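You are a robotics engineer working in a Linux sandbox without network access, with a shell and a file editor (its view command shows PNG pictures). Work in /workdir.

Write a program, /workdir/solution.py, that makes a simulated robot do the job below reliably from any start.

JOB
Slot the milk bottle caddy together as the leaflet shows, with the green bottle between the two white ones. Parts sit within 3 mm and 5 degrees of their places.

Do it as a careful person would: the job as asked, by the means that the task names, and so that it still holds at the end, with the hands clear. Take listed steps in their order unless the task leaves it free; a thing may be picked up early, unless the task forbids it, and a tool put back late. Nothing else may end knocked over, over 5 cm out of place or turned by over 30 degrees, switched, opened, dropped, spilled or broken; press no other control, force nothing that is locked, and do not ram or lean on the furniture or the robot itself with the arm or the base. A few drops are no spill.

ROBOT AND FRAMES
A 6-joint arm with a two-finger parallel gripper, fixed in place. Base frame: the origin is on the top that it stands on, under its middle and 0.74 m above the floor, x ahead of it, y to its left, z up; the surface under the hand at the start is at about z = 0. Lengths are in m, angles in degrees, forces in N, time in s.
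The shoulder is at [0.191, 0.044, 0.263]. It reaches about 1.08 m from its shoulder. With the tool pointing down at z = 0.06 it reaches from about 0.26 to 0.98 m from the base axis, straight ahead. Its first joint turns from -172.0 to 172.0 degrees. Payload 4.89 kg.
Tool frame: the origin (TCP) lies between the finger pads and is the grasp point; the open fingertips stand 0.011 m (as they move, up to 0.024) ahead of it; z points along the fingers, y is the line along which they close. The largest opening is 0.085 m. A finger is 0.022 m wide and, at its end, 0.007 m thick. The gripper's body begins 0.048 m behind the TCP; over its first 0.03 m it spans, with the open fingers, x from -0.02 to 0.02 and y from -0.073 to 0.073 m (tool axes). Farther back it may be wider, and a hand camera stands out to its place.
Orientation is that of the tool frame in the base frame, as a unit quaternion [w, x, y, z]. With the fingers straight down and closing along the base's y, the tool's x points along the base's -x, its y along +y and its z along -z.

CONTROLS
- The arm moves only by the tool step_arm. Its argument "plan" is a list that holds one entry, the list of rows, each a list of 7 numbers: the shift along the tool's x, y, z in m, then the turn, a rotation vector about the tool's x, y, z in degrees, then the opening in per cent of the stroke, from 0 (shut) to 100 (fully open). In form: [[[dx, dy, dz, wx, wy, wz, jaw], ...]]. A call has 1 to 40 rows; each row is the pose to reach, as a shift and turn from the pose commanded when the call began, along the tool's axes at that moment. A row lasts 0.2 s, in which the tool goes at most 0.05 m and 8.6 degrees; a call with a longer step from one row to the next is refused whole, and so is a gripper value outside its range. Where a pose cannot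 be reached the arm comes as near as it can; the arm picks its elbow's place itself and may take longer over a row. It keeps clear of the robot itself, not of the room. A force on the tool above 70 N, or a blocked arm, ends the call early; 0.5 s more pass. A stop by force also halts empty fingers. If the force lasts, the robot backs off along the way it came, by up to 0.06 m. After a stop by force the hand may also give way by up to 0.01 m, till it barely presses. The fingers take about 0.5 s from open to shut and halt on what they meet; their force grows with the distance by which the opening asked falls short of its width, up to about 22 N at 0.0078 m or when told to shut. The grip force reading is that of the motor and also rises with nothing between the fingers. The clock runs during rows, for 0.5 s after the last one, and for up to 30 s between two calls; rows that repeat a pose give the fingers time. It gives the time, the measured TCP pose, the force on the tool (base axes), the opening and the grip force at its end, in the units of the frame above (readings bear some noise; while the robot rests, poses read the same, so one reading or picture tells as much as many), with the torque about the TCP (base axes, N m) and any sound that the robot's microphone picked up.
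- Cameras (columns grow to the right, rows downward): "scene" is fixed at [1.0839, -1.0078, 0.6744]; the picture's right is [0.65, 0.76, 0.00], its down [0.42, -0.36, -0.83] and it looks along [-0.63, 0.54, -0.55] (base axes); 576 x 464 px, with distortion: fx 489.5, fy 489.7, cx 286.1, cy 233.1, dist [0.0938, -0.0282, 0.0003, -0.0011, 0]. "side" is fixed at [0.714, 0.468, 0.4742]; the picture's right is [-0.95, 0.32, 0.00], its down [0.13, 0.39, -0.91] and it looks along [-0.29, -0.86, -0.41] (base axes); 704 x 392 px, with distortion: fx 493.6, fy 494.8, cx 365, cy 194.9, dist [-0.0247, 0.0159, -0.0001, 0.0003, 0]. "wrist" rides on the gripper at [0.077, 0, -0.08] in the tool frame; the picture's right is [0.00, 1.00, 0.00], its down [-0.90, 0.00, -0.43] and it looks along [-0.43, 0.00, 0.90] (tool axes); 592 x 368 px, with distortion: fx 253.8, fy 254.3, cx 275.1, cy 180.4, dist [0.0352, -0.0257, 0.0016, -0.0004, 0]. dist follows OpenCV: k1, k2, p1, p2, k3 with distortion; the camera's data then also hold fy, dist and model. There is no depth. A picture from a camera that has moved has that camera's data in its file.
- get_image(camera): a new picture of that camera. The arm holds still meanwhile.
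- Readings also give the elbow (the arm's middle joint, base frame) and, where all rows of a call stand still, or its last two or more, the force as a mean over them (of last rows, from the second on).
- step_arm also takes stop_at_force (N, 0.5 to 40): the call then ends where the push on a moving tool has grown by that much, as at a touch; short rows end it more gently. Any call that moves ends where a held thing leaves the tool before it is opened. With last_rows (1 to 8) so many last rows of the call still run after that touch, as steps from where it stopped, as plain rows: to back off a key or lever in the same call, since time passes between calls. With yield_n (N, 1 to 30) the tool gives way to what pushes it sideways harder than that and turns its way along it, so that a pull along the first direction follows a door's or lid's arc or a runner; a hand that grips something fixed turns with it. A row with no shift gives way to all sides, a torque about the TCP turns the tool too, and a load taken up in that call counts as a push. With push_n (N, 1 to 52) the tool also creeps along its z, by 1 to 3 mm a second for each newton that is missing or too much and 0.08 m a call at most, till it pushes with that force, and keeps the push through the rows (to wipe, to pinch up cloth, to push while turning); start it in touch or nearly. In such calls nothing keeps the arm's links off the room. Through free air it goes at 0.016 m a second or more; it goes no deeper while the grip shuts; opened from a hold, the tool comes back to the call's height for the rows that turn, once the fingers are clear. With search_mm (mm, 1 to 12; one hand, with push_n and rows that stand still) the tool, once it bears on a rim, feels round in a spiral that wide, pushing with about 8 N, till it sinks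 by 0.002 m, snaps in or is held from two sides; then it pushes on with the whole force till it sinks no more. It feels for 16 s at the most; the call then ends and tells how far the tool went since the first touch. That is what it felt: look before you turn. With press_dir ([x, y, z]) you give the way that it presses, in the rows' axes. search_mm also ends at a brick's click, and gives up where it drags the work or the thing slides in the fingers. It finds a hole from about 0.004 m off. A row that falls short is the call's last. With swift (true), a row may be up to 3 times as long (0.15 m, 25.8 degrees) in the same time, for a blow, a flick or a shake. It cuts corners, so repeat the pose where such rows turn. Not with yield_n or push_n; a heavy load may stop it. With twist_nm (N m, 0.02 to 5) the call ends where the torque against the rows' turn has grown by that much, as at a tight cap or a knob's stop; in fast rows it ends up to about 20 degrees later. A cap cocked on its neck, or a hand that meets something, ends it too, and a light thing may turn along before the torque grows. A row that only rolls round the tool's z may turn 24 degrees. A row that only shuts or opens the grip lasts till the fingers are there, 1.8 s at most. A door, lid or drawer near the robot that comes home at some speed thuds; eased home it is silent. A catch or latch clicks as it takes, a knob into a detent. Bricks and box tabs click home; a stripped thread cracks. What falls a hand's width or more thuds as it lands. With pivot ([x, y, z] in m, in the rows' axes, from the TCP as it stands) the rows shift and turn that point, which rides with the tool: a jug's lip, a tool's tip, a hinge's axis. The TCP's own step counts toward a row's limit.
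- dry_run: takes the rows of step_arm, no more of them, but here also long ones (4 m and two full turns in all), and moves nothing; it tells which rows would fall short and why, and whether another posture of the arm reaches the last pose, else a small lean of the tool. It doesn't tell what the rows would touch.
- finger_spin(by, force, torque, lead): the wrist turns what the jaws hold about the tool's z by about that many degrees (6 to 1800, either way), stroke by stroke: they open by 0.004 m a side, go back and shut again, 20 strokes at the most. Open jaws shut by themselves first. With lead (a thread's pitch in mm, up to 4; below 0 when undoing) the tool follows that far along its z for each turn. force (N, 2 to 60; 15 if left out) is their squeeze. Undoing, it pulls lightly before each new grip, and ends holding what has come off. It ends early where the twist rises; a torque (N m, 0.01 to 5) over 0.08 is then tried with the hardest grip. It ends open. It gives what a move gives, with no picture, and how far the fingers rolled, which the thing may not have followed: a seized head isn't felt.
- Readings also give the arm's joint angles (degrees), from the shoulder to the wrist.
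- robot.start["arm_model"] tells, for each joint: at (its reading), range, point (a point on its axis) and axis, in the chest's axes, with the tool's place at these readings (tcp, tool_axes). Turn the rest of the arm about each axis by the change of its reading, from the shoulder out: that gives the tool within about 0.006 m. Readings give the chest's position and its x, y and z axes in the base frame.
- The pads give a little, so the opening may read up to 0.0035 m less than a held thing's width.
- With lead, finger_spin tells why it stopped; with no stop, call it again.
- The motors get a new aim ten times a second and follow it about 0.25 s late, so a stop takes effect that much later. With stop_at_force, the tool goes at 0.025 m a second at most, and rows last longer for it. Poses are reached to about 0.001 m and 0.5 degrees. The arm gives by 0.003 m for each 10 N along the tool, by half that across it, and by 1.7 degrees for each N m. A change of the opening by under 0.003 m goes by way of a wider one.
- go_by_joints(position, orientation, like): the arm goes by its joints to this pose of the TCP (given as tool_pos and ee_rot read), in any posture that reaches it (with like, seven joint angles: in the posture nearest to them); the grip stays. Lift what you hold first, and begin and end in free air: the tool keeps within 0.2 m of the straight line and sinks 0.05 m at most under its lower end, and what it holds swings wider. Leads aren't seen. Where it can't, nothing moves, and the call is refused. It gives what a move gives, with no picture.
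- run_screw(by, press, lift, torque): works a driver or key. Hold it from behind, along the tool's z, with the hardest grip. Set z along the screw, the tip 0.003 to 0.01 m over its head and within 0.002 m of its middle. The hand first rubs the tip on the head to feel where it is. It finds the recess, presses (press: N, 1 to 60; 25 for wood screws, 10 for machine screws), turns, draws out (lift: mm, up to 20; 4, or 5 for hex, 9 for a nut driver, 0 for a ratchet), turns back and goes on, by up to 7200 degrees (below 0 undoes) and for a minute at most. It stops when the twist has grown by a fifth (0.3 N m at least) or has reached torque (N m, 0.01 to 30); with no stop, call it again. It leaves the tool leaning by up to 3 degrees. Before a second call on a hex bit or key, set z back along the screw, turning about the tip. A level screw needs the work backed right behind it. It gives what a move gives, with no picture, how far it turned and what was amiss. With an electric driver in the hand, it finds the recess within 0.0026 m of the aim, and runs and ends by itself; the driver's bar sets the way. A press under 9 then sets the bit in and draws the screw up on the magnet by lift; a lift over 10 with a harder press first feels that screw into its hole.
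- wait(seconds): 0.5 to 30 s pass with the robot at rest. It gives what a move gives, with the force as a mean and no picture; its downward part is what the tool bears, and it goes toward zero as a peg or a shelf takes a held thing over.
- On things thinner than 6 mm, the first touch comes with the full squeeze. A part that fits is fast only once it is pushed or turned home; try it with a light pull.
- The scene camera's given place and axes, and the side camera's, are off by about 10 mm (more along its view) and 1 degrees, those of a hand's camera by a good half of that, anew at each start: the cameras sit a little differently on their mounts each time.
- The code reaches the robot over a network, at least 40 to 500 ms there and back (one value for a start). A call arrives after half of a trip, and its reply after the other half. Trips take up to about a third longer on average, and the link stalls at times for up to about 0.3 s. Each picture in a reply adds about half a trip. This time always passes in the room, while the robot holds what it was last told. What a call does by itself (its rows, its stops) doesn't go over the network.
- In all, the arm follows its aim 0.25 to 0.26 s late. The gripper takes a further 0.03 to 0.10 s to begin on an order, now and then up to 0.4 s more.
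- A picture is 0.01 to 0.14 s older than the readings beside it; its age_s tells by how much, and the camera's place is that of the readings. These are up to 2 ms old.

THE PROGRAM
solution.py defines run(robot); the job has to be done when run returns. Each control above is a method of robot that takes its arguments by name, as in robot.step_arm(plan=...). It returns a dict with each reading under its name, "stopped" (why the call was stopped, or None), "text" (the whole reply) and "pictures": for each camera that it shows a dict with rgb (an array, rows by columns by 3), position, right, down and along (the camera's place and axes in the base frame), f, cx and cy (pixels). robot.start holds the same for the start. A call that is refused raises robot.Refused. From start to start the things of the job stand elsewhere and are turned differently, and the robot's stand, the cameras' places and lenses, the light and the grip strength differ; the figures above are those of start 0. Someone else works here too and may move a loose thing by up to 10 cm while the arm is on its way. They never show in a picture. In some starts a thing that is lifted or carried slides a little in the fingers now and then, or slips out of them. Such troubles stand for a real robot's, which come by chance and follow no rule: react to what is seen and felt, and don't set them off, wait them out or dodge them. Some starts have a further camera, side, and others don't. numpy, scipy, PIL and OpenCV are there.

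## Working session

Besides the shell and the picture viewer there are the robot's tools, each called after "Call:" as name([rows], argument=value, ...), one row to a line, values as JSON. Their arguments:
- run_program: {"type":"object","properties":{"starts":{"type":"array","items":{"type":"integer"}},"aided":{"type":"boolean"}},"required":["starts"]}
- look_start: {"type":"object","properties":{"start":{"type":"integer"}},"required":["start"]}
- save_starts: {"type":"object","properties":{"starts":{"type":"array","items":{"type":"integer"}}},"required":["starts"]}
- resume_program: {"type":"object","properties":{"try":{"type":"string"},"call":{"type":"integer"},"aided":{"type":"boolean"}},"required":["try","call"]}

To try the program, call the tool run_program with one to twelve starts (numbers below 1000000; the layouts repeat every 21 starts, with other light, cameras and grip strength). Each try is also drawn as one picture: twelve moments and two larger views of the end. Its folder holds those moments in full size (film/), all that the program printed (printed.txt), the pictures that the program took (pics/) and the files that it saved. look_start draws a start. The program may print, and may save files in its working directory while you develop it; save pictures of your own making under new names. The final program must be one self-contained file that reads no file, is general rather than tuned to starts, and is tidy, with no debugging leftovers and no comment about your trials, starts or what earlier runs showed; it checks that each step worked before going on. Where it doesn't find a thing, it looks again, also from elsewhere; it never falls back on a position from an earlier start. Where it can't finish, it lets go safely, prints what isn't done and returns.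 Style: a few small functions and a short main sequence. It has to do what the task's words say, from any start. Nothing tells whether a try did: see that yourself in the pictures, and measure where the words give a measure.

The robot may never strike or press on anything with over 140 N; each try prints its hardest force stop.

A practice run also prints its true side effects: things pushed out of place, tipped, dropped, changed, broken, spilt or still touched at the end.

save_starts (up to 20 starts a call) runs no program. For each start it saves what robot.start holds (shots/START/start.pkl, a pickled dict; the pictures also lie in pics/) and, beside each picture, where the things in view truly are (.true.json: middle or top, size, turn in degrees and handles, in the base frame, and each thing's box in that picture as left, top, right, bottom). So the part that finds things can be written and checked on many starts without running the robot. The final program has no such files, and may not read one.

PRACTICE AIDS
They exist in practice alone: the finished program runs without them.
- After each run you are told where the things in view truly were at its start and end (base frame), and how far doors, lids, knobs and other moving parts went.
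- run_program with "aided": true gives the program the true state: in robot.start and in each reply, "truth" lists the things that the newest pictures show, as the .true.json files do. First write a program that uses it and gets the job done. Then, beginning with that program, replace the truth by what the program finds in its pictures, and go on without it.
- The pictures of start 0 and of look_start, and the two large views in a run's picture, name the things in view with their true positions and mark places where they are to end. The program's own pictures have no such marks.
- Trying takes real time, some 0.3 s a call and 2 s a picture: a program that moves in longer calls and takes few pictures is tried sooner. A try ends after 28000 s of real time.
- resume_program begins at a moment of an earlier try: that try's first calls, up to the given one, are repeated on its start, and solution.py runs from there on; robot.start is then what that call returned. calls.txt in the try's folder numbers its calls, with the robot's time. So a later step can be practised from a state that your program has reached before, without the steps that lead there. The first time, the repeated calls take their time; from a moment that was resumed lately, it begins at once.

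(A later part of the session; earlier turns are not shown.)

```bash
cd /workdir; ls; wc -l src/*.py dev/*.py; cat src/a_geo.py src/b_shapes.py
```

```text
dev
pics
runs
shots
solution.py
src
start0
   62 src/a_geo.py
  163 src/b_shapes.py
  168 src/c_vision.py
  142 src/d_find.py
  153 src/e_ways.py
   58 src/f_hand.py
  339 src/g_job.py
   25 dev/base.py
   42 dev/collect.py
   92 dev/geo.py
   46 dev/lab.py
    6 dev/mont.py
  133 dev/motion.py
  129 dev/proto.py
   18 dev/rec.py
   18 dev/truth.py
   35 dev/vis0.py
 1629 total
"""Slots the milk bottle caddy together: floor, end boards, side rails, bottles, handle.

Every part is found by fitting its edges to pictures of the wrist camera, whose
place on the hand is first measured on the caddy's floor. Poses are 4 x 4 matrices.
"""
from collections import namedtuple
from copy import copy
from functools import lru_cache
from itertools import combinations, product, takewhile

import cv2
import numpy as np
from scipy.ndimage import map_coordinates
from scipy.sparse.csgraph import dijkstra
from scipy.spatial.transform import Rotation


# ---------------------------------------------------------------- poses

def pose(p=(0, 0, 0), R=np.eye(3)):
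    T = np.eye(4)
    T[:3, :3], T[:3, 3] = R, p
    return T


def mm(x=0.0, y=0.0, z=0.0):
    return pose(np.array([x, y, z]) / 1000)


def turn(axis, degrees):
    return pose(R=cv2.Rodrigues(np.radians(degrees) * np.eye(3)['xyz'.index(axis)])[0])


def twist(v):
    """The pose for a shift (m) and a rotation vector (rad)."""
    return pose(v[:3], cv2.Rodrigues(np.array(v[3:6], float))[0])


def rotvec(T):
    return Rotation.from_matrix(T[:3, :3]).as_rotvec()


def inv(T):
    return pose(-T[:3, :3].T @ T[:3, 3], T[:3, :3].T)


def apply(T, X):
    return X @ T[:3, :3].T + T[:3, 3]


def length(v):
    return np.linalg.norm(v, axis=-1)


def unit(v):
    return v / np.maximum(length(v), 1e-12)[..., None]


def ramp(x, low, high):
    return np.clip((x - low) / (high - low), 0, 1)


# ---------------------------------------------------------------- the parts' shapes (mm)

def mirrored(half):
    return half + [(-x, y) for x, y in half[::-1]]


def bar_outline(height, notch):
    return mirrored([(92.6, 0), (92.6, notch), (105.4, notch), (105.4, 0), (120, 0),
                     (120, height - 3), (117, height)])


def rim_edges(outline, level, side, hole=False):
    """Samples along the edge of a flat face: point, tangent, both faces' normals, sharp or not."""
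    rows, corners = [], np.c_[outline, np.full(len(outline), level)]
    for a, b in zip(corners, np.roll(corners, -1, 0)):
        along, count = unit(b - a), max(1, round(length(b - a) / 4))
        wall = np.cross(along, (0, 0, -1 if hole else 1))
        rows += [[*(a + (b - a) * (i + 0.5) / count), *along, 0, 0, side, *wall, 1] for i in range(count)]
    return rows


def plate_edges(outline, low, high):
    rows = rim_edges(outline, low, -1) + rim_edges(outline, high, 1)
    corners = np.c_[outline, np.zeros(len(outline))]
    for a, b, c in zip(np.roll(corners, 1, 0), corners, np.roll(corners, -1, 0)):
        if np.cross(b - a, c - b)[2] > 0:
            walls = unit(np.cross([b - a, c - b], (0, 0, 1)))
            rows += [[*b[:2], z, 0, 0, 1, *walls.ravel(), 1] for z in np.linspace(low + 2, high - 2, 3)]
    return rows


def upright_edges(outline, thickness):
    rows = np.array(plate_edges(outline, -thickness / 2, thickness / 2))
    return np.c_[apply(turn('x', 90), rows[:, :12].reshape(-1, 3)).reshape(-1, 12), rows[:, 12]]


def floor_edges():
    rows = plate_edges(mirrored([(120, -47), (120, 47)]), 0, 18)
    circle = 26.6 * np.exp(2j * np.pi * np.arange(30) / 30)
    for x in (-60, 0, 60):
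        rows += rim_edges(np.c_[circle.real + x, circle.imag], 18, 1, hole=True)
    for x in (-99, 99):
        rows += rim_edges(np.add(mirrored([(6.9, -25.9), (6.9, 25.9)]), (x, 0)), 18, 1, hole=True)
    return rows


def bottle_edges():
    profile = np.array([(0, 0), (22, 0), (25.2, 3), (25.2, 56), (24, 64), (17.5, 79), (17.5, 100), (14, 100), (14, 90)])
    steps = np.diff(profile, axis=0)
    normals = unit(np.c_[steps[:, 1], np.zeros(len(steps)), -steps[:, 0]])
    rows = [[r, 0, z, 0, 1, 0, *normals[i], *normals[i + 1], z == 100]
            for i, (r, z) in enumerate(profile[1:-1]) if z != 79]
    for (r, z), step, n in list(zip(profile, steps, normals))[2:5]:
        facets = [apply(turn('z', a), n) for a in (-5, 5)]
        count = round(length(step) / 4)
        rows += [[r + s * step[0], 0, z + s * step[1], *unit(np.insert(step, 1, 0)), *facets[0], *facets[1], 0]
                 for s in (np.arange(count) + 0.5) / count]
    rows = np.array(rows)
    return np.vstack([np.c_[apply(turn('z', a), rows[:, :12].reshape(-1, 3)).reshape(-1, 12), rows[:, 12]]
                      for a in range(0, 360, 10)])


def box(x, y, z, rounding=0):
    """A box from its ranges: middle, half sizes and the radius of its upright corners, in m."""
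    ranges = np.array([x, y, z])
    return np.r_[ranges.mean(1), np.ptp(ranges, axis=1) / 2, rounding] / 1000


BOARD_OUTLINE = mirrored([(25, 0), (25, 12), (47, 12), (47, 64), (38, 64), (38, 44), (29, 44), (29, 66),
                          (18, 100), (18, 143), (15, 146), (6.4, 146), (6.4, 130)])
EDGES = {'floor': np.array(floor_edges()), 'board': upright_edges(BOARD_OUTLINE, 12),
         'rail': upright_edges(bar_outline(40, 20), 8), 'handle': upright_edges(bar_outline(22, 10), 12),
         'bottle': bottle_edges()}
BOXES = {
    'floor': [box((-120, 120), (-47, 47), (0, 18))],
    'board': [box(x, (-6, 6), z) for x, z in [
        ((-25, 25), (0, 12)), ((-47, 47), (12, 44)), ((-47, -38), (44, 64)), ((38, 47), (44, 64)),
        ((-29, 29), (44, 70)), ((-24, 24), (70, 90)), ((-18, 18), (90, 146))]],
    'rail': [box((-120, 120), (-4, 4), (0, 40))],
    'handle': [box((-120, 120), (-6, 6), (0, 22))],
    'bottle': [box((-25, 25), (-25, 25), (0, 72), 25), box((-18, 18), (-18, 18), (72, 100), 18)],
    'blocks': [box((x - 8, x + 8), (-13, 13), (0, 14)) for x in (-60, 60)],
    'leaflet': [box((-215, 215), (-2, 2), (0, 330))],
}
MIDDLE = {'floor': mm(z=9), 'board': mm(z=60), 'rail': mm(z=20), 'handle': mm(z=11), 'bottle': mm(z=50)}


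@lru_cache(None)
def part_balls(kind):
    """Balls (x, y, z, radius) that fill a part."""
    balls = []
    for b in BOXES[kind]:
        r = b[3:6].min()
        axes = [np.linspace(c - h + r, c + h - r, int(2 * (h - r) / max(r, 0.012)) + 1 + (h > r))
                for c, h in zip(b[:3], b[3:6])]
        balls += [(*p, r) for p in product(*axes)]
    return np.array(balls)


def moved(T, balls):
    return np.c_[apply(T, balls[:, :3]), balls[:, 3]]


def room(balls, parts):
    """The gap between each ball and the nearest part or the table."""
    return np.min([balls[:, 2]] + [p.distance(balls[:, :3]) for p in parts], axis=0) - balls[:, 3]


class Part:
    def __init__(self, kind, T, colour=None):
        self.kind, self.T, self.colour, self.boxes = kind, T, colour, np.array(BOXES[kind])

    def at(self, T):
        return Part(self.kind, T, self.colour)

    @property
    def middle(self):
        return (self.T @ MIDDLE[self.kind])[:3, 3]

    @property
    def balls(self):
        return moved(self.T, part_balls(self.kind))

    def distance(self, X):
        """Signed distance of points from the part."""
        b = self.boxes
        q = np.abs(apply(inv(self.T), X)[:, None] - b[:, :3]) - b[:, 3:6]
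        flat = q[..., :2] + b[:, 6:]
        d = np.stack([length(np.maximum(flat, 0)) + np.minimum(flat.max(-1), 0) - b[:, 6], q[..., 2]], -1)
        return (length(np.maximum(d, 0)) + np.minimum(d.max(-1), 0)).min(1)

    def overlaps(self, other):
        return (other.distance(self.balls[:, :3]) - self.balls[:, 3]).min() < -0.005

    def hides(self, X, eye, grow):
        """Whether the part, grown by this much, stands between the eye and the points."""
        b, back = self.boxes, inv(self.T)
        half = b[:, 3:6] + grow - 0.25 * b[:, 6:] * (1, 1, 0)
        start, ray = apply(back, eye), apply(back, X)[:, None] - apply(back, eye) + 1e-9
        a, c = (b[:, :3] - half - start) / ray, (b[:, :3] + half - start) / ray
        enter, leave = np.minimum(a, c).max(-1), np.maximum(a, c).min(-1)
        return ((enter < leave) & (enter < 1) & (leave > 0)).any(1)


def tip(gap):
    """How far the fingertips stand ahead of the tool point at this opening."""
    return np.sqrt(0.057 ** 2 - (gap / 2 - 0.005) ** 2) - 0.0322


@lru_cache(None)
def hand_balls(gap):
    """The gripper and its camera as balls (x, y, z, radius) in the tool's frame."""
    g, t = gap * 500, tip(gap) * 1000
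    side = [(x, g + 3.5, t - 3.5 - z, 3.5) for x in (-7.5, 0, 7.5) for z in (0, 7)]
    side += [(x, g + 6.5, t - z, 6.5) for x in (-5, 5) for z in (13, 22, 31)]
    side += [(x, g + 7, t - 44, 8) for x in (-7, 7)]
    side += [(0, y, z, 9) for y, z in np.linspace((g + 22, t - 47), (60, -78), 6)]
    side += [(x, y, z, 8) for x in (-12, 12) for y, z in np.linspace((g + 6, t - 52), (16, -56), 3)]
    side += [(0, 22, -68, 21), (0, 45, -84, 14), (-43, 8, -88, 12), (-43, 8, -105, 12), (77, 4, -96, 20)]
    body = [(0, 0, z, 40) for z in range(-115, -260, -24)] + [(50, 0, -112, 10)]
    return np.array(side + [(x, -y, z, r) for x, y, z, r in side] + body) / 1000
```

```bash
cd /workdir; cat src/c_vision.py src/d_find.py
```

```text
# ---------------------------------------------------------------- seeing

MOUNT = mm(76.6, 0, -80) @ turn('y', -25.46) @ turn('z', 90)
Trace = namedtuple('Trace', 'view points pixels normals offsets weights')


class View:
    """A picture of the wrist camera. Its given place is corrected by `fix`."""

    def __init__(self, picture, gap, fix, white=None):
        axes = np.array([picture['right'], picture['down'], picture['along']]).T
        self.given = pose(picture['position'], Rotation.from_matrix(axes).as_matrix())
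        self.focal = np.array([picture['f'], picture['fy']])
        self.centre, self.dist = np.array([picture['cx'], picture['cy']]), np.array(picture['dist'])
        self.raw, self.gap, self.held = picture['rgb'], max(gap, 0), []
        self.adjust(fix, np.full(3, 160) if white is None else white)

    def adjust(self, fix, white):
        self.T, self.rgb = self.given @ fix, (self.raw / white).astype(np.float32)
        self.clear = np.ones(self.raw.shape[:2], np.float32)
        balls = hand_balls(round(self.gap, 3))
        X = apply(self.given @ inv(MOUNT), balls[:, :3])
        for u, depth, r in zip(self.project(X), apply(inv(self.T), X)[:, 2], balls[:, 3]):
            if depth > 0.04:
                cv2.circle(self.clear, u.astype(int).tolist(), int(self.focal[0] * (r + 0.002) / depth), 0, -1)

    def project(self, X, camera=None):
        q = apply(inv(self.T if camera is None else camera), X)
        x, y = np.moveaxis(q[..., :2] / np.maximum(q[..., 2:], 1e-4), -1, 0)
        k1, k2, p1, p2, k3 = self.dist
        r = np.minimum(x * x + y * y, 2.5)
        g = 1 + r * (k1 + r * (k2 + r * k3)) + 2 * np.clip(p1 * y + p2 * x, -0.01, 0.01)
        return np.stack([x * g + p2 * r, y * g + p1 * r], -1) * self.focal + self.centre

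    def colours(self, u):
        return cv2.remap(self.rgb, u.astype(np.float32), None, cv2.INTER_CUBIC, borderMode=cv2.BORDER_REPLICATE)

    def shows(self, u):
        inside = ((u > 2) & (u < np.array(self.clear.shape[::-1]) - 3)).all(-1)
        column, row = np.moveaxis(np.where(inside[..., None], u, 0).astype(int), -1, 0)
        return inside & (self.clear[row, column] > 0)


def table_colour(views):
    pixels = np.vstack([v.raw[:200:4, ::4].reshape(-1, 3) for v in views]).astype(float)
    light = pixels.sum(1)
    return np.median(pixels[(light > np.percentile(light, 55)) & (light < np.percentile(light, 90))], axis=0)


def likeness(rgb, colour):
    """From 0 to 1: how well pixels, scaled so that the table is white, suit a part's colour."""
    r, g, b = np.moveaxis(np.maximum(rgb, 0), -1, 0)
    warm, green = (r - b) / (r + b + 0.04), (2 * g - r - b) / (2 * g + r + b + 0.08)
    if colour == 'green':
        return ramp(green, 0.04, 0.1)
    if colour == 'white':
        return ramp(warm, 0.2, 0.13) * ramp(green, 0.07, 0.04) * ramp(g, 0.15, 0.3) * (0.5 + ramp(warm, 0, 0.03) / 2)
    return ramp(warm, 0.08, 0.2)


def visible_edges(part, eye):
    """Points and tangents (part's frame) of the edges that face the eye; on its outline, also the way out."""
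    X, along, first, second, sharp = np.split(EDGES[part.kind], [3, 6, 9, 12], axis=1)
    rays = unit(apply(inv(part.T), eye) - X / 1000)
    facing = np.sort([(first * rays).sum(1), (second * rays).sum(1)], axis=0)
    outline = (facing[0] < 0.03 * sharp[:, 0]) & (facing[1] > 0)
    keep = outline | (facing[0] > 0.1) & (sharp[:, 0] > 0)
    out = unit(first + second)
    return ((X - 0.3 * sharp * out) / 1000)[keep], along[keep], (out * outline[:, None])[keep]


def trace(view, part, others, reach):
    """Looks across each visible edge of a part, up to `reach` pixels, for steps in colour."""
    eye = view.T[:3, 3]
    X, along, out = visible_edges(part, eye)
    W = apply(part.T, X)
    keep = view.shows(view.project(W)) & ~part.hides(W, eye, -0.002)
    for other in others + view.held:
        keep &= ~other.hides(W, eye, 0.0005)
    if keep.sum() < 3:
        return None
    W, along, out = W[keep], along[keep] @ part.T[:3, :3].T, out[keep] @ part.T[:3, :3].T
    u = view.project(W)
    t = unit(view.project(W + 1e-4 * along) - u)
    n = t[:, ::-1] * (1, -1)
    n *= np.where(((view.project(W + 1e-4 * out) - u) * n).sum(1) < 0, -1, 1)[:, None]
    s = np.arange(-reach - 2, reach + 2.1, 0.5)
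    strip = np.mean([view.colours((u + k * t)[:, None] + s[:, None] * n[:, None]) for k in (-1, 0, 1)], axis=0)
    slope = length(strip[:, 2:] - strip[:, :-2])
    before, here, after = slope[:, 2:-4], slope[:, 3:-3], slope[:, 4:-2]
    offsets = s[4:-4] + 0.25 * (before - after) / np.minimum(before - 2 * here + after, -1e-6)
    alike = likeness(strip, part.colour)
    beyond = np.where(out.any(1)[:, None], 1 - 0.5 * alike[:, 8:], alike[:, 8:])
    weights = ((here > before) & (here >= after)) * here ** 2 / (here ** 2 + 0.07 ** 2) * alike[:, :-8] * beyond
    best = np.argsort(-weights, axis=1)[:, :4]
    return Trace(view, W, u, n, np.take_along_axis(offsets, best, 1), np.take_along_axis(weights, best, 1))


def agreement(traces, width=0.8):
    """The share of the expected edges that are seen in their place."""
    seen = [(t.weights * np.exp(-0.5 * (t.offsets / width) ** 2)).max(1) for t in traces if t]
    return np.concatenate(seen).sum() / (sum(map(len, seen)) + 5) if seen else 0.0


def best_step(traces, predict, now, widths, starts):
    """Moves the unknowns (in standard deviations of their prior) to where the edges agree best."""
    J = np.vstack([np.array([((predict(t, 0.01 * e) - t.pixels) * t.normals).sum(1) / 0.01
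                             for e in np.eye(len(now))]).T for t in traces])
    every = len(J) // 400 + 1 if starts > 1 else 1
    offsets, weights = (np.vstack(a)[::every] for a in ([t.offsets for t in traces], [t.weights for t in traces]))
    J, trust = J[::every], every / 1.5 ** 2
    steps = np.random.default_rng(0).normal(size=(starts, len(now))) * (np.arange(starts) > 0)[:, None]
    for width in widths:
        w = weights * np.exp(-0.5 * ((offsets - (steps @ J.T)[..., None]) / width) ** 2)
        support = w.max(-1).sum(-1) * every / 3 - ((steps + now) ** 2).sum(1) / 2
        w = w ** 2 / (w.sum(-1, keepdims=True) + 0.05) * trust
        A = (J.T * w.sum(-1)[:, None]) @ J + np.eye(len(now))
        steps = np.linalg.solve(A, ((w * offsets).sum(-1) @ J - now)[..., None])[..., 0]
    return now + steps[support.argmax()]


def fit(parts, views, others, spread, frame=None, reach=10):
    """The rigid motion that best lays parts on their edges in the views, and their agreement there.

    `spread` tells how far they may have shifted (mm) along and turned (degrees) about the axes of `frame`.
    """
    frame = pose(parts[0].middle) if frame is None else frame
    scale, now = np.r_[np.divide(spread[:3], 1000), np.radians(spread[3:])], np.zeros(6)

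    def motion(d):
        return frame @ twist(d * scale) @ inv(frame)

    def traces(pixels):
        group = [p.at(motion(now) @ p.T) for p in parts]
        found = [trace(v, p, others + [q for q in group if q is not p], pixels) for v in views for p in group]
        return [t for t in found if t]

    def predict(t, d):
        return t.view.project(apply(motion(now + d) @ inv(motion(now)), t.points))

    for pixels, widths, starts in ((reach, (3, 2, 2, 1.5, 1.5, 1, 1, 1), 60), (3, (1.2, 1, 0.8, 0.8), 1), (2, (0.7,) * 3, 1)):
        found = traces(pixels)
        if found:
            now = best_step(found, predict, now, widths, starts)
    return motion(now), agreement(traces(2))


def calibrate(floor, views, others, fix, white):
    """Fits the camera's place on the hand together with the floor's pose. Returns the new `fix`."""
    scale = np.r_[0.006, 0.006, 0.008, np.radians([0.7] * 3), 0.015, 0.015, 0.0003, np.radians([0.02, 0.02, 3])]
    start, now = floor.T, np.zeros(12)

    def unknowns(d):
        return fix @ twist((d * scale)[:6]), start @ twist((d * scale)[6:])

    def predict(t, d):
        camera, T = unknowns(now + d)
        return t.view.project(apply(T @ inv(floor.T), t.points), t.view.given @ camera)

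    for pixels, starts in ((24, 60), (10, 20), (4, 1), (2, 1), (2, 1)):
        found = [t for t in (trace(v, floor, others, pixels) for v in views) if t]
        now = best_step(found, predict, now, np.geomspace(pixels / 3, max(0.7, pixels / 12), 10), starts)
        camera, floor.T = unknowns(now)
        for view in views:
            view.adjust(camera, white)
    return camera


# ---------------------------------------------------------------- finding things

CELL = 0.002
SEEN = 0.3
TABLE = (0.1, 0.62, -1.06, 0.16)
FLAT = turn('x', 90)
# How a part can rest: its pose on the support, and the height (mm) of the outline seen from above.
RESTS = {'floor': [(mm(), 18)], 'board': [(mm(z=6) @ FLAT, 12)],
         'rail': [(mm(), 40), (mm(z=4) @ FLAT, 8)],
         'handle': [(mm(), 22), (mm(z=6) @ FLAT, 12)],
         'bottle': [(mm(), 100), (mm(z=25) @ FLAT, 25)]}


def level_grid(area, level, cell):
    x, y = np.meshgrid(np.arange(*area[:2], cell), np.arange(*area[2:], cell), indexing='ij')
    return np.dstack([x, y, np.full_like(x, level)])


def edge_maps(views, colour, grid):
    """For 24 directions: how clearly a thing of this colour ends that way at each cell of a level grid."""
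    maps, total = np.zeros((24, *grid.shape[:2]), np.float32), 0
    for view in views:
        u = view.project(grid)
        weight = (view.shows(u) * (unit(view.T[:3, 3] - grid)[..., 2] ** 3)).astype(np.float32)
        rgb = cv2.GaussianBlur(view.colours(u), (0, 0), 0.6)
        gx, gy = np.gradient(rgb, axis=(0, 1))
        xx, yy, xy = ((a * b).sum(-1) for a, b in ((gx, gx), (gy, gy), (gx, gy)))
        alike, gain = likeness(rgb, colour), weight / (xx + yy + 0.05 ** 2)
        for k, a in enumerate(np.radians(np.arange(0, 360, 15, dtype=np.float32))):
            inside = np.roll(alike, (round(1.2 * np.cos(a)), round(1.2 * np.sin(a))), (0, 1))
            maps[k] += np.maximum((xx - yy) * np.cos(2 * a) + 2 * xy * np.sin(2 * a), 0) * gain * inside
        total = total + weight
    return [cv2.GaussianBlur(m / (total + 0.3), (0, 0), 0.8) for m in maps]


def guesses(views, part, level, area, count):
    """The best places and turns for the outline, at height `level`, of a part that rests over the origin."""
    grid, pad = level_grid(area, level, CELL), 70
    maps = [np.pad(m, pad) for m in edge_maps(views, part.colour, grid)]
    X, _, out = visible_edges(part, np.array([0, 0, 10.0]))
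    X, out = apply(part.T, X), out @ part.T[:3, :3].T
    keep = np.flatnonzero((abs(X[:, 2] - level) < 0.003) & (length(out[:, :2]) > 0.3))
    keep = keep[::len(keep) // 90 + 1]
    spots, ways = (X[keep, :2] @ (1, 1j)) / CELL, np.angle(out[keep, :2] @ (1, 1j), deg=True)
    upright = part.T[2, 2] > 0.9
    best, yaws = np.zeros(grid.shape[:2]), np.zeros(grid.shape[:2])
    for yaw in range(0, 360 if not upright else 1 if part.kind == 'bottle' else 180, 2):
        score = np.zeros(grid.shape[:2], np.float32)
        for spot, way in zip(spots * np.exp(1j * np.radians(yaw)) + pad * (1 + 1j), ways + yaw):
            i, j = round(spot.real), round(spot.imag)
            score += maps[round(way / 15) % 24][i:i + score.shape[0], j:j + score.shape[1]]
        yaws, best = np.where(score > best, yaw, yaws), np.maximum(score, best)
    peaks = np.argwhere((best > 0) & (best == cv2.dilate(best, np.ones((13, 13)))))
    peaks = sorted(map(tuple, peaks), key=lambda at: -best[at])[:count]
    return [part.at(pose(grid[at] * (1, 1, 0)) @ turn('z', yaws[at]) @ part.T) for at in peaks]


def best_views(views, part, others, count):
    def worth(view):
        t = trace(view, part, others, 1)
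        return len(t.points) * unit(view.T[:3, 3] - part.middle)[2] ** 2 if t else 0
    return sorted(views, key=worth, reverse=True)[:count]


def resting(views, kind, colour, area=TABLE, rests=1, supports=(2,)):
    """Guesses at where parts of a kind rest, on supports of these heights (mm)."""
    parts = []
    for (T, level), support in product(RESTS[kind][:rests], supports):
        T = pose(-(T @ MIDDLE[kind])[:3, 3] * (1, 1, 0)) @ mm(z=support) @ T
        parts += guesses(views, Part(kind, T, colour), (support + level) / 1000, area, 6)
    return parts


def confirmed(parts, views, others, spread=(4, 4, 3, 1, 1, 2)):
    """Those guesses that the pictures bear out and that lie apart from all else, fitted, the clearest first."""
    rated, found = [], []
    for part in parts:
        motion, score = fit([part], best_views(views, part, others, 3), others, spread)
        rated.append((score, part.at(motion @ part.T)))
    for score, part in sorted(rated, key=lambda r: -r[0]):
        if score > SEEN and not any(part.overlaps(p) for p in others + found if p.kind in EDGES):
            found.append(part)
    return found


def bare_table(views, parts):
    """A test for points: does the plain table top lie under them, and no tray?"""
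    grid = level_grid(TABLE, 0, 0.004)
    shades, under = [], np.min([p.distance(grid.reshape(-1, 3)) for p in parts], axis=0) < 0.012
    for view in views:
        u = view.project(grid)
        hidden = np.any([p.hides(grid.reshape(-1, 3), view.T[:3, 3], 0.003) for p in parts], axis=0)
        rgb = view.colours(u)
        shade = cv2.erode(rgb.min(-1) * (1 - likeness(rgb, 'oak')), np.ones((3, 3)))
        shades.append(np.ma.array(shade, mask=~view.shows(u) | hidden.reshape(shade.shape)))
    bare = (np.ma.median(np.ma.array(shades), axis=0).filled(0) > 0.55) | under.reshape(grid.shape[:2])
    return lambda X: map_coordinates(bare, (X - grid[0, 0])[:, :2].T / 0.004, order=0).all()


def printed_points(views):
    """Points in space where features match between two views."""
    sift, seen, points = cv2.SIFT_create(), [], [np.zeros((0, 3))]
    for view in views:
        spots, marks = sift.detectAndCompute(view.raw, view.clear.astype(np.uint8))
        if len(spots) > 2:
            flat = (np.array([s.pt for s in spots]) - view.centre) / view.focal
            flat = cv2.undistortPoints(flat[:, None], np.eye(3), view.dist)[:, 0]
            seen.append((view.T[:3, 3], unit(np.c_[flat, np.ones(len(flat))]) @ view.T[:3, :3].T, marks))
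    for (p, rays_p, marks_p), (q, rays_q, marks_q) in combinations(seen, 2):
        pairs = [a for a, b in cv2.BFMatcher().knnMatch(marks_p, marks_q, 2) if a.distance < 0.75 * b.distance]
        a, b = rays_p[[m.queryIdx for m in pairs]], rays_q[[m.trainIdx for m in pairs]]
        n = np.cross(a, b)
        reach = (np.cross(q - p, b) * n).sum(1) / np.maximum(length(n), 0.1) ** 2
        points.append((p + reach[:, None] * a)[(abs(unit(n) @ (q - p)) < 0.005) & (length(n) > 0.1) & (reach > 0.1)])
    return np.vstack(points)


def find_leaflet(views):
    """The leaning sheet as an obstacle, wide enough for wherever its unseen sides may end."""
    X = printed_points(views)
    X = X[(X[:, 2] > 0.03) & (X[:, 2] < 0.3)]
    rng, best = np.random.default_rng(0), X[:0]
    for _ in range(2000 if len(X) > 20 else 0):
        a, b, c = rng.choice(X, 3, replace=False)
        n = unit(np.cross(b - a, c - a))
        near = X[abs((X - a) @ n) < 0.005]
        if 0.4 < abs(n[2]) < 0.8 and len(near) > len(best):
            best = near
    if len(best) < 20:
        return None
    middle = best.mean(0)
    normal = np.linalg.svd(best - middle, full_matrices=False)[2][2]
    normal *= -np.sign(normal[2])
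    across = unit(np.cross(normal, (0, 0, 1)))
    slope = np.cross(across, normal)
    leaflet = Part('leaflet', pose(middle - slope * middle[2] / slope[2], np.array([across, normal, slope]).T))
    low, high = np.percentile((best - middle) @ across, (1, 99))
    leaflet.T = leaflet.T @ pose(((low + high) / 2, 0, 0))
    leaflet.boxes[0, 3] = max(0.215, 0.4 - (high - low) / 2)
    return leaflet
```

```bash
cd /workdir; cat src/e_ways.py src/f_hand.py
```

```text
# ---------------------------------------------------------------- ways for the arm

SHOULDER = np.array([0.06, 0, 0.263])
WIDTH = {'floor': 0.013, 'board': 0.036, 'rail': 0.008, 'handle': 0.013, 'bottle': 0.035}


class Trouble(Exception):
    """A step went wrong and may be tried again."""


class Stuck(Exception):
    """The job cannot be finished."""


def tool(yaw, lean):
    """The fingers pointing down; a positive lean raises the camera's side."""
    return turn('z', yaw) @ turn('y', 180 + lean)


def sight(target, yaw, lean, distance):
    """The tool's pose that shows a point in the middle of the camera's free view."""
    return pose(target) @ tool(yaw, lean) @ pose((0, 0, -distance)) @ turn('y', 10) @ pose(-MOUNT[:3, 3])


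def arm(T):
    """Wrist and forearm as balls, the hand's heading unwound, and the margin to the joints' limits."""
    z = T[:3, 2]
    wrist = T[:3, 3] - 0.242 * z - SHOULDER
    first = np.arctan2(wrist[1], wrist[0]) - np.arcsin(min(1, 0.134 / np.hypot(*wrist[:2])))
    across = np.array([-np.sin(first), np.cos(first), 0])
    back = unit(np.cross(across, z))
    bend = wrist + 0.1 * back
    fore = bend - 0.127 * across
    reach = length(fore)
    along = (0.425 ** 2 - 0.392 ** 2 + reach ** 2) / (2 * reach)
    elbow = (along * fore + np.sqrt(max(0, 0.425 ** 2 - along ** 2)) * np.cross(fore, across)) / reach
    links = np.vstack([np.linspace(wrist - 0.015 * back, bend + 0.015 * back, 4),
                       np.linspace(bend, fore - 0.02 * across, 4), np.linspace(fore, elbow, 8)]) + SHOULDER
    last = -np.degrees(np.arctan2(back @ T[:3, 1], back @ T[:3, 0]))
    rough = np.degrees(first) - last
    heading = rough + (np.degrees(np.arctan2(-T[0, 1], T[1, 1])) - rough + 180) % 360 - 180
    margin = min((173 - abs(last)) / 10, (0.812 - reach) / 0.015, (reach - 0.15) / 0.05,
                 (0.94 - abs(across @ z)) / 0.1, (length((T[:3, 3] - SHOULDER)[:2]) - 0.22) / 0.04)
    return np.c_[links, np.full(len(links), 0.043)], heading, margin


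def slack(poses, gap, parts, held=None, gripping=False):
    """For each pose, the clearance as a share of what is wanted: 1 is ample, 0 touches."""
    hand, balls, margins = hand_balls(round(max(gap, 0), 3)), [], []
    finger = (hand[:, 3] < 0.0085) & gripping
    if held:
        hand = np.vstack([hand, moved(held.T, part_balls(held.kind))])
        finger = np.r_[finger, np.zeros(len(hand) - len(finger), bool)]
    for T in poses:
        links, _, margin = arm(T)
        balls.append(np.vstack([moved(T, hand) + np.outer(finger, (0, 0, 0.003, 0)), links]))
        margins.append(margin)
    wanted = np.r_[np.where(finger, 0.004, 0.015), np.full(len(links), 0.04)]
    return np.minimum(margins, (room(np.vstack(balls), parts).reshape(len(poses), -1) / wanted).min(1))


def blend(A, B):
    """The poses from A (0) to B (1), turning the way that the last joint can, and the angle between them."""
    a, b = arm(A)[1], arm(B)[1]
    start, end = turn('z', -a) @ pose(R=A[:3, :3]), turn('z', -b) @ pose(R=B[:3, :3])
    tilt = np.r_[0, 0, 0, rotvec(inv(start) @ end)]

    def at(s):
        return pose(A[:3, 3] + s * (B - A)[:3, 3]) @ turn('z', a + s * (b - a)) @ start @ twist(s * tilt)
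    return at, abs(b - a) + np.degrees(length(tilt))


def between(A, B, step, degrees):
    at, angle = blend(A, B)
    count = int(max(length((B - A)[:3, 3]) / step, angle / degrees)) + 1
    return [at((i + 1) / count) for i in range(count)]


def route(A, B, gap, parts, held):
    """The corners of a short way from A to B that keeps clear of the parts."""
    at, rng = blend(A, B)[0], np.random.default_rng(0)
    corners = [mm(z=z) @ T for T in (A, B) for z in (25, 60, 110, 170)]
    for s, r, inward, up in rng.uniform((0, -0.3, -0.08, 0), (1, 1.3, 0.2, 0.2), (60, 4)):
        p = at(s)[:3, 3]
        corners.append(pose(p - inward * unit(p * (1, 1, 0)) + (0, 0, up), at(np.clip(r, 0, 1))[:3, :3]))
    corners = [A, B] + [T for T, s in zip(corners, slack(corners, gap, parts, held)) if s > 0.5]
    least = min(0.15, slack([A], gap, parts, held)[0] - 0.02)
    places = np.array([np.r_[T[:3, 3], 0.003 * arm(T)[1], 0.17 * T[:3, 2]] for T in corners])
    cost, checked = length(places[:, None] - places) + 0.05, set()
    for _ in range(400):
        total, before = dijkstra(cost, indices=0, return_predecessors=True)
        way = [1]
        while way[0]:
            way.insert(0, before[way[0]])
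        legs = set(zip(way, way[1:])) - checked
        if not legs:
            break
        for i, j in legs:
            s = slack(between(corners[i], corners[j], 0.015, 4), gap, parts, held)
            cost[i, j] += 0.5 * (np.maximum(1 - s, 0) ** 2).sum() + 1000 * (s.min() < least)
        checked |= legs
    if legs or total[1] > 1000:
        raise Trouble('the arm has no clear way')
    return [corners[i] for i in way[1:]]


@lru_cache(None)
def grasps(kind):
    """Poses of the tool in a part's frame, each with a small cost."""
    def tips(place, yaw, lean):
        return place @ tool(yaw, lean) @ pose((0, 0, -tip(WIDTH[kind])))

    if kind == 'board':
        return [(abs(lean) / 500, tips(turn('z', face) @ mm(0, 11 * abs(np.sin(np.radians(lean))) - 4.5, 113)
                                       @ turn('x', -90), -90, lean)) for face in (0, 180) for lean in (0, -20, 45)]
    if kind == 'bottle':
        return [(lean / 300, tips(mm(z=94), yaw, lean) @ mm(z=10)) for yaw in range(0, 360, 15) for lean in (0, 15, 30)]
    if kind == 'floor':
        return [(0, tips(mm(x, 0, 9), yaw, 0)) for x in (-30, 30) for yaw in (90, -90)]
    return [(abs(x) / 150 + abs(lean - 12) / 150, tips(mm(x, 0, 23 if kind == 'rail' else 9), yaw, lean))
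            for x in (0, -25, 25) for yaw in (0, 180) for lean in (12, 0, 25)]


class Planner:
    """Rates ways to move a part among the other things."""

    def __init__(self, part, others):
        self.part, self.others, self.rated = part, others, {}

    def ease(self, T):
        key = (T.round(4) + 0.0).tobytes()
        if key not in self.rated:
            gap = WIDTH[self.part.kind] + 0.016
            upright = T[2, 2] < -0.6
            self.rated[key] = min(1, *slack([T, mm(z=40) @ T], gap, self.others, gripping=True)) if upright else -9
        return self.rated[key]

    def best_goal(self, grasp, goals, hand):
        heading = arm(hand)[1]
        return max(((self.ease(T @ grasp) - abs(arm(T @ grasp)[1] - heading) / 5000, T) for T in goals),
                   key=lambda option: option[0])

    def best_move(self, start, goals):
        """The rating, grasp and goal of the best single move from a pose to one of the goals."""
        options = [(-9, None, None)]
        for cost, grasp in grasps(self.part.kind):
            ease = self.ease(start @ grasp)
            if ease > 0 and ease - cost > max(o[0] for o in options):
                rating, goal = self.best_goal(grasp, goals, start @ grasp)
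                options.append((rating + ease - max(ease, self.ease(goal @ grasp)) - cost, grasp, goal))
        return max(options, key=lambda option: option[0])


# ---------------------------------------------------------------- the hand

class Hand:
    def __init__(self, robot):
        self.robot, self.reply, self.opening = robot, robot.start, 0.085
        self.bias, self.fix, self.white = np.eye(4), np.eye(4), None

    @property
    def T(self):
        w, x, y, z = self.reply['ee_rot']
        return pose(self.reply['tool_pos'], Rotation.from_quat([x, y, z, w]).as_matrix()) @ self.bias

    @property
    def gap(self):
        return self.reply['finger_gap']

    def look(self):
        """A new view. The camera's given place also corrects the reading of the tool's pose."""
        view = View(self.robot.get_image(camera='wrist')['pictures']['wrist'], self.gap, self.fix, self.white)
        self.bias = self.bias @ inv(self.T) @ view.given @ inv(MOUNT)
        return view

    def follow(self, path, **options):
        """Moves through the poses. Returns why it was stopped, if it was."""
        while path:
            steps = [inv(self.T) @ T for T in path[:40]]
            rows = [[*S[:3, 3].tolist(), *np.degrees(rotvec(S)).tolist(), self.opening / 0.00085] for S in steps]
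            rows = list(takewhile(lambda row: length(row[3:6]) < 150, rows))
            self.reply, path = self.robot.step_arm(plan=[rows], **options), path[len(rows):]
            if self.reply['stopped']:
                return self.reply['stopped']
        return None

    def move(self, T, step=0.015):
        stopped = self.follow(between(self.T, T, step, 6))
        if stopped:
            raise Trouble(stopped)

    def feel(self, T, force):
        """Moves slowly towards a pose until something resists."""
        return self.follow(between(self.T, T, 0.002, 1), stop_at_force=force)

    def settle(self, T, points):
        """Repeats a move until these points, which ride with the tool, are right over their places."""
        for attempt in range(8):
            if length((apply(self.T, points) - apply(T, points))[:, :2]).max() < 0.0005 + 0.00005 * attempt \
                    and abs(self.T[2, 3] - T[2, 3]) < 0.0015:
                break
            self.move(T, 0.008)

    def open(self, opening):
        self.opening = min(opening, 0.085)
        self.follow([self.T] * 2)

    def grips(self, kind):
        return self.opening == 0 and abs(self.gap - WIDTH[kind]) < 0.004
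```

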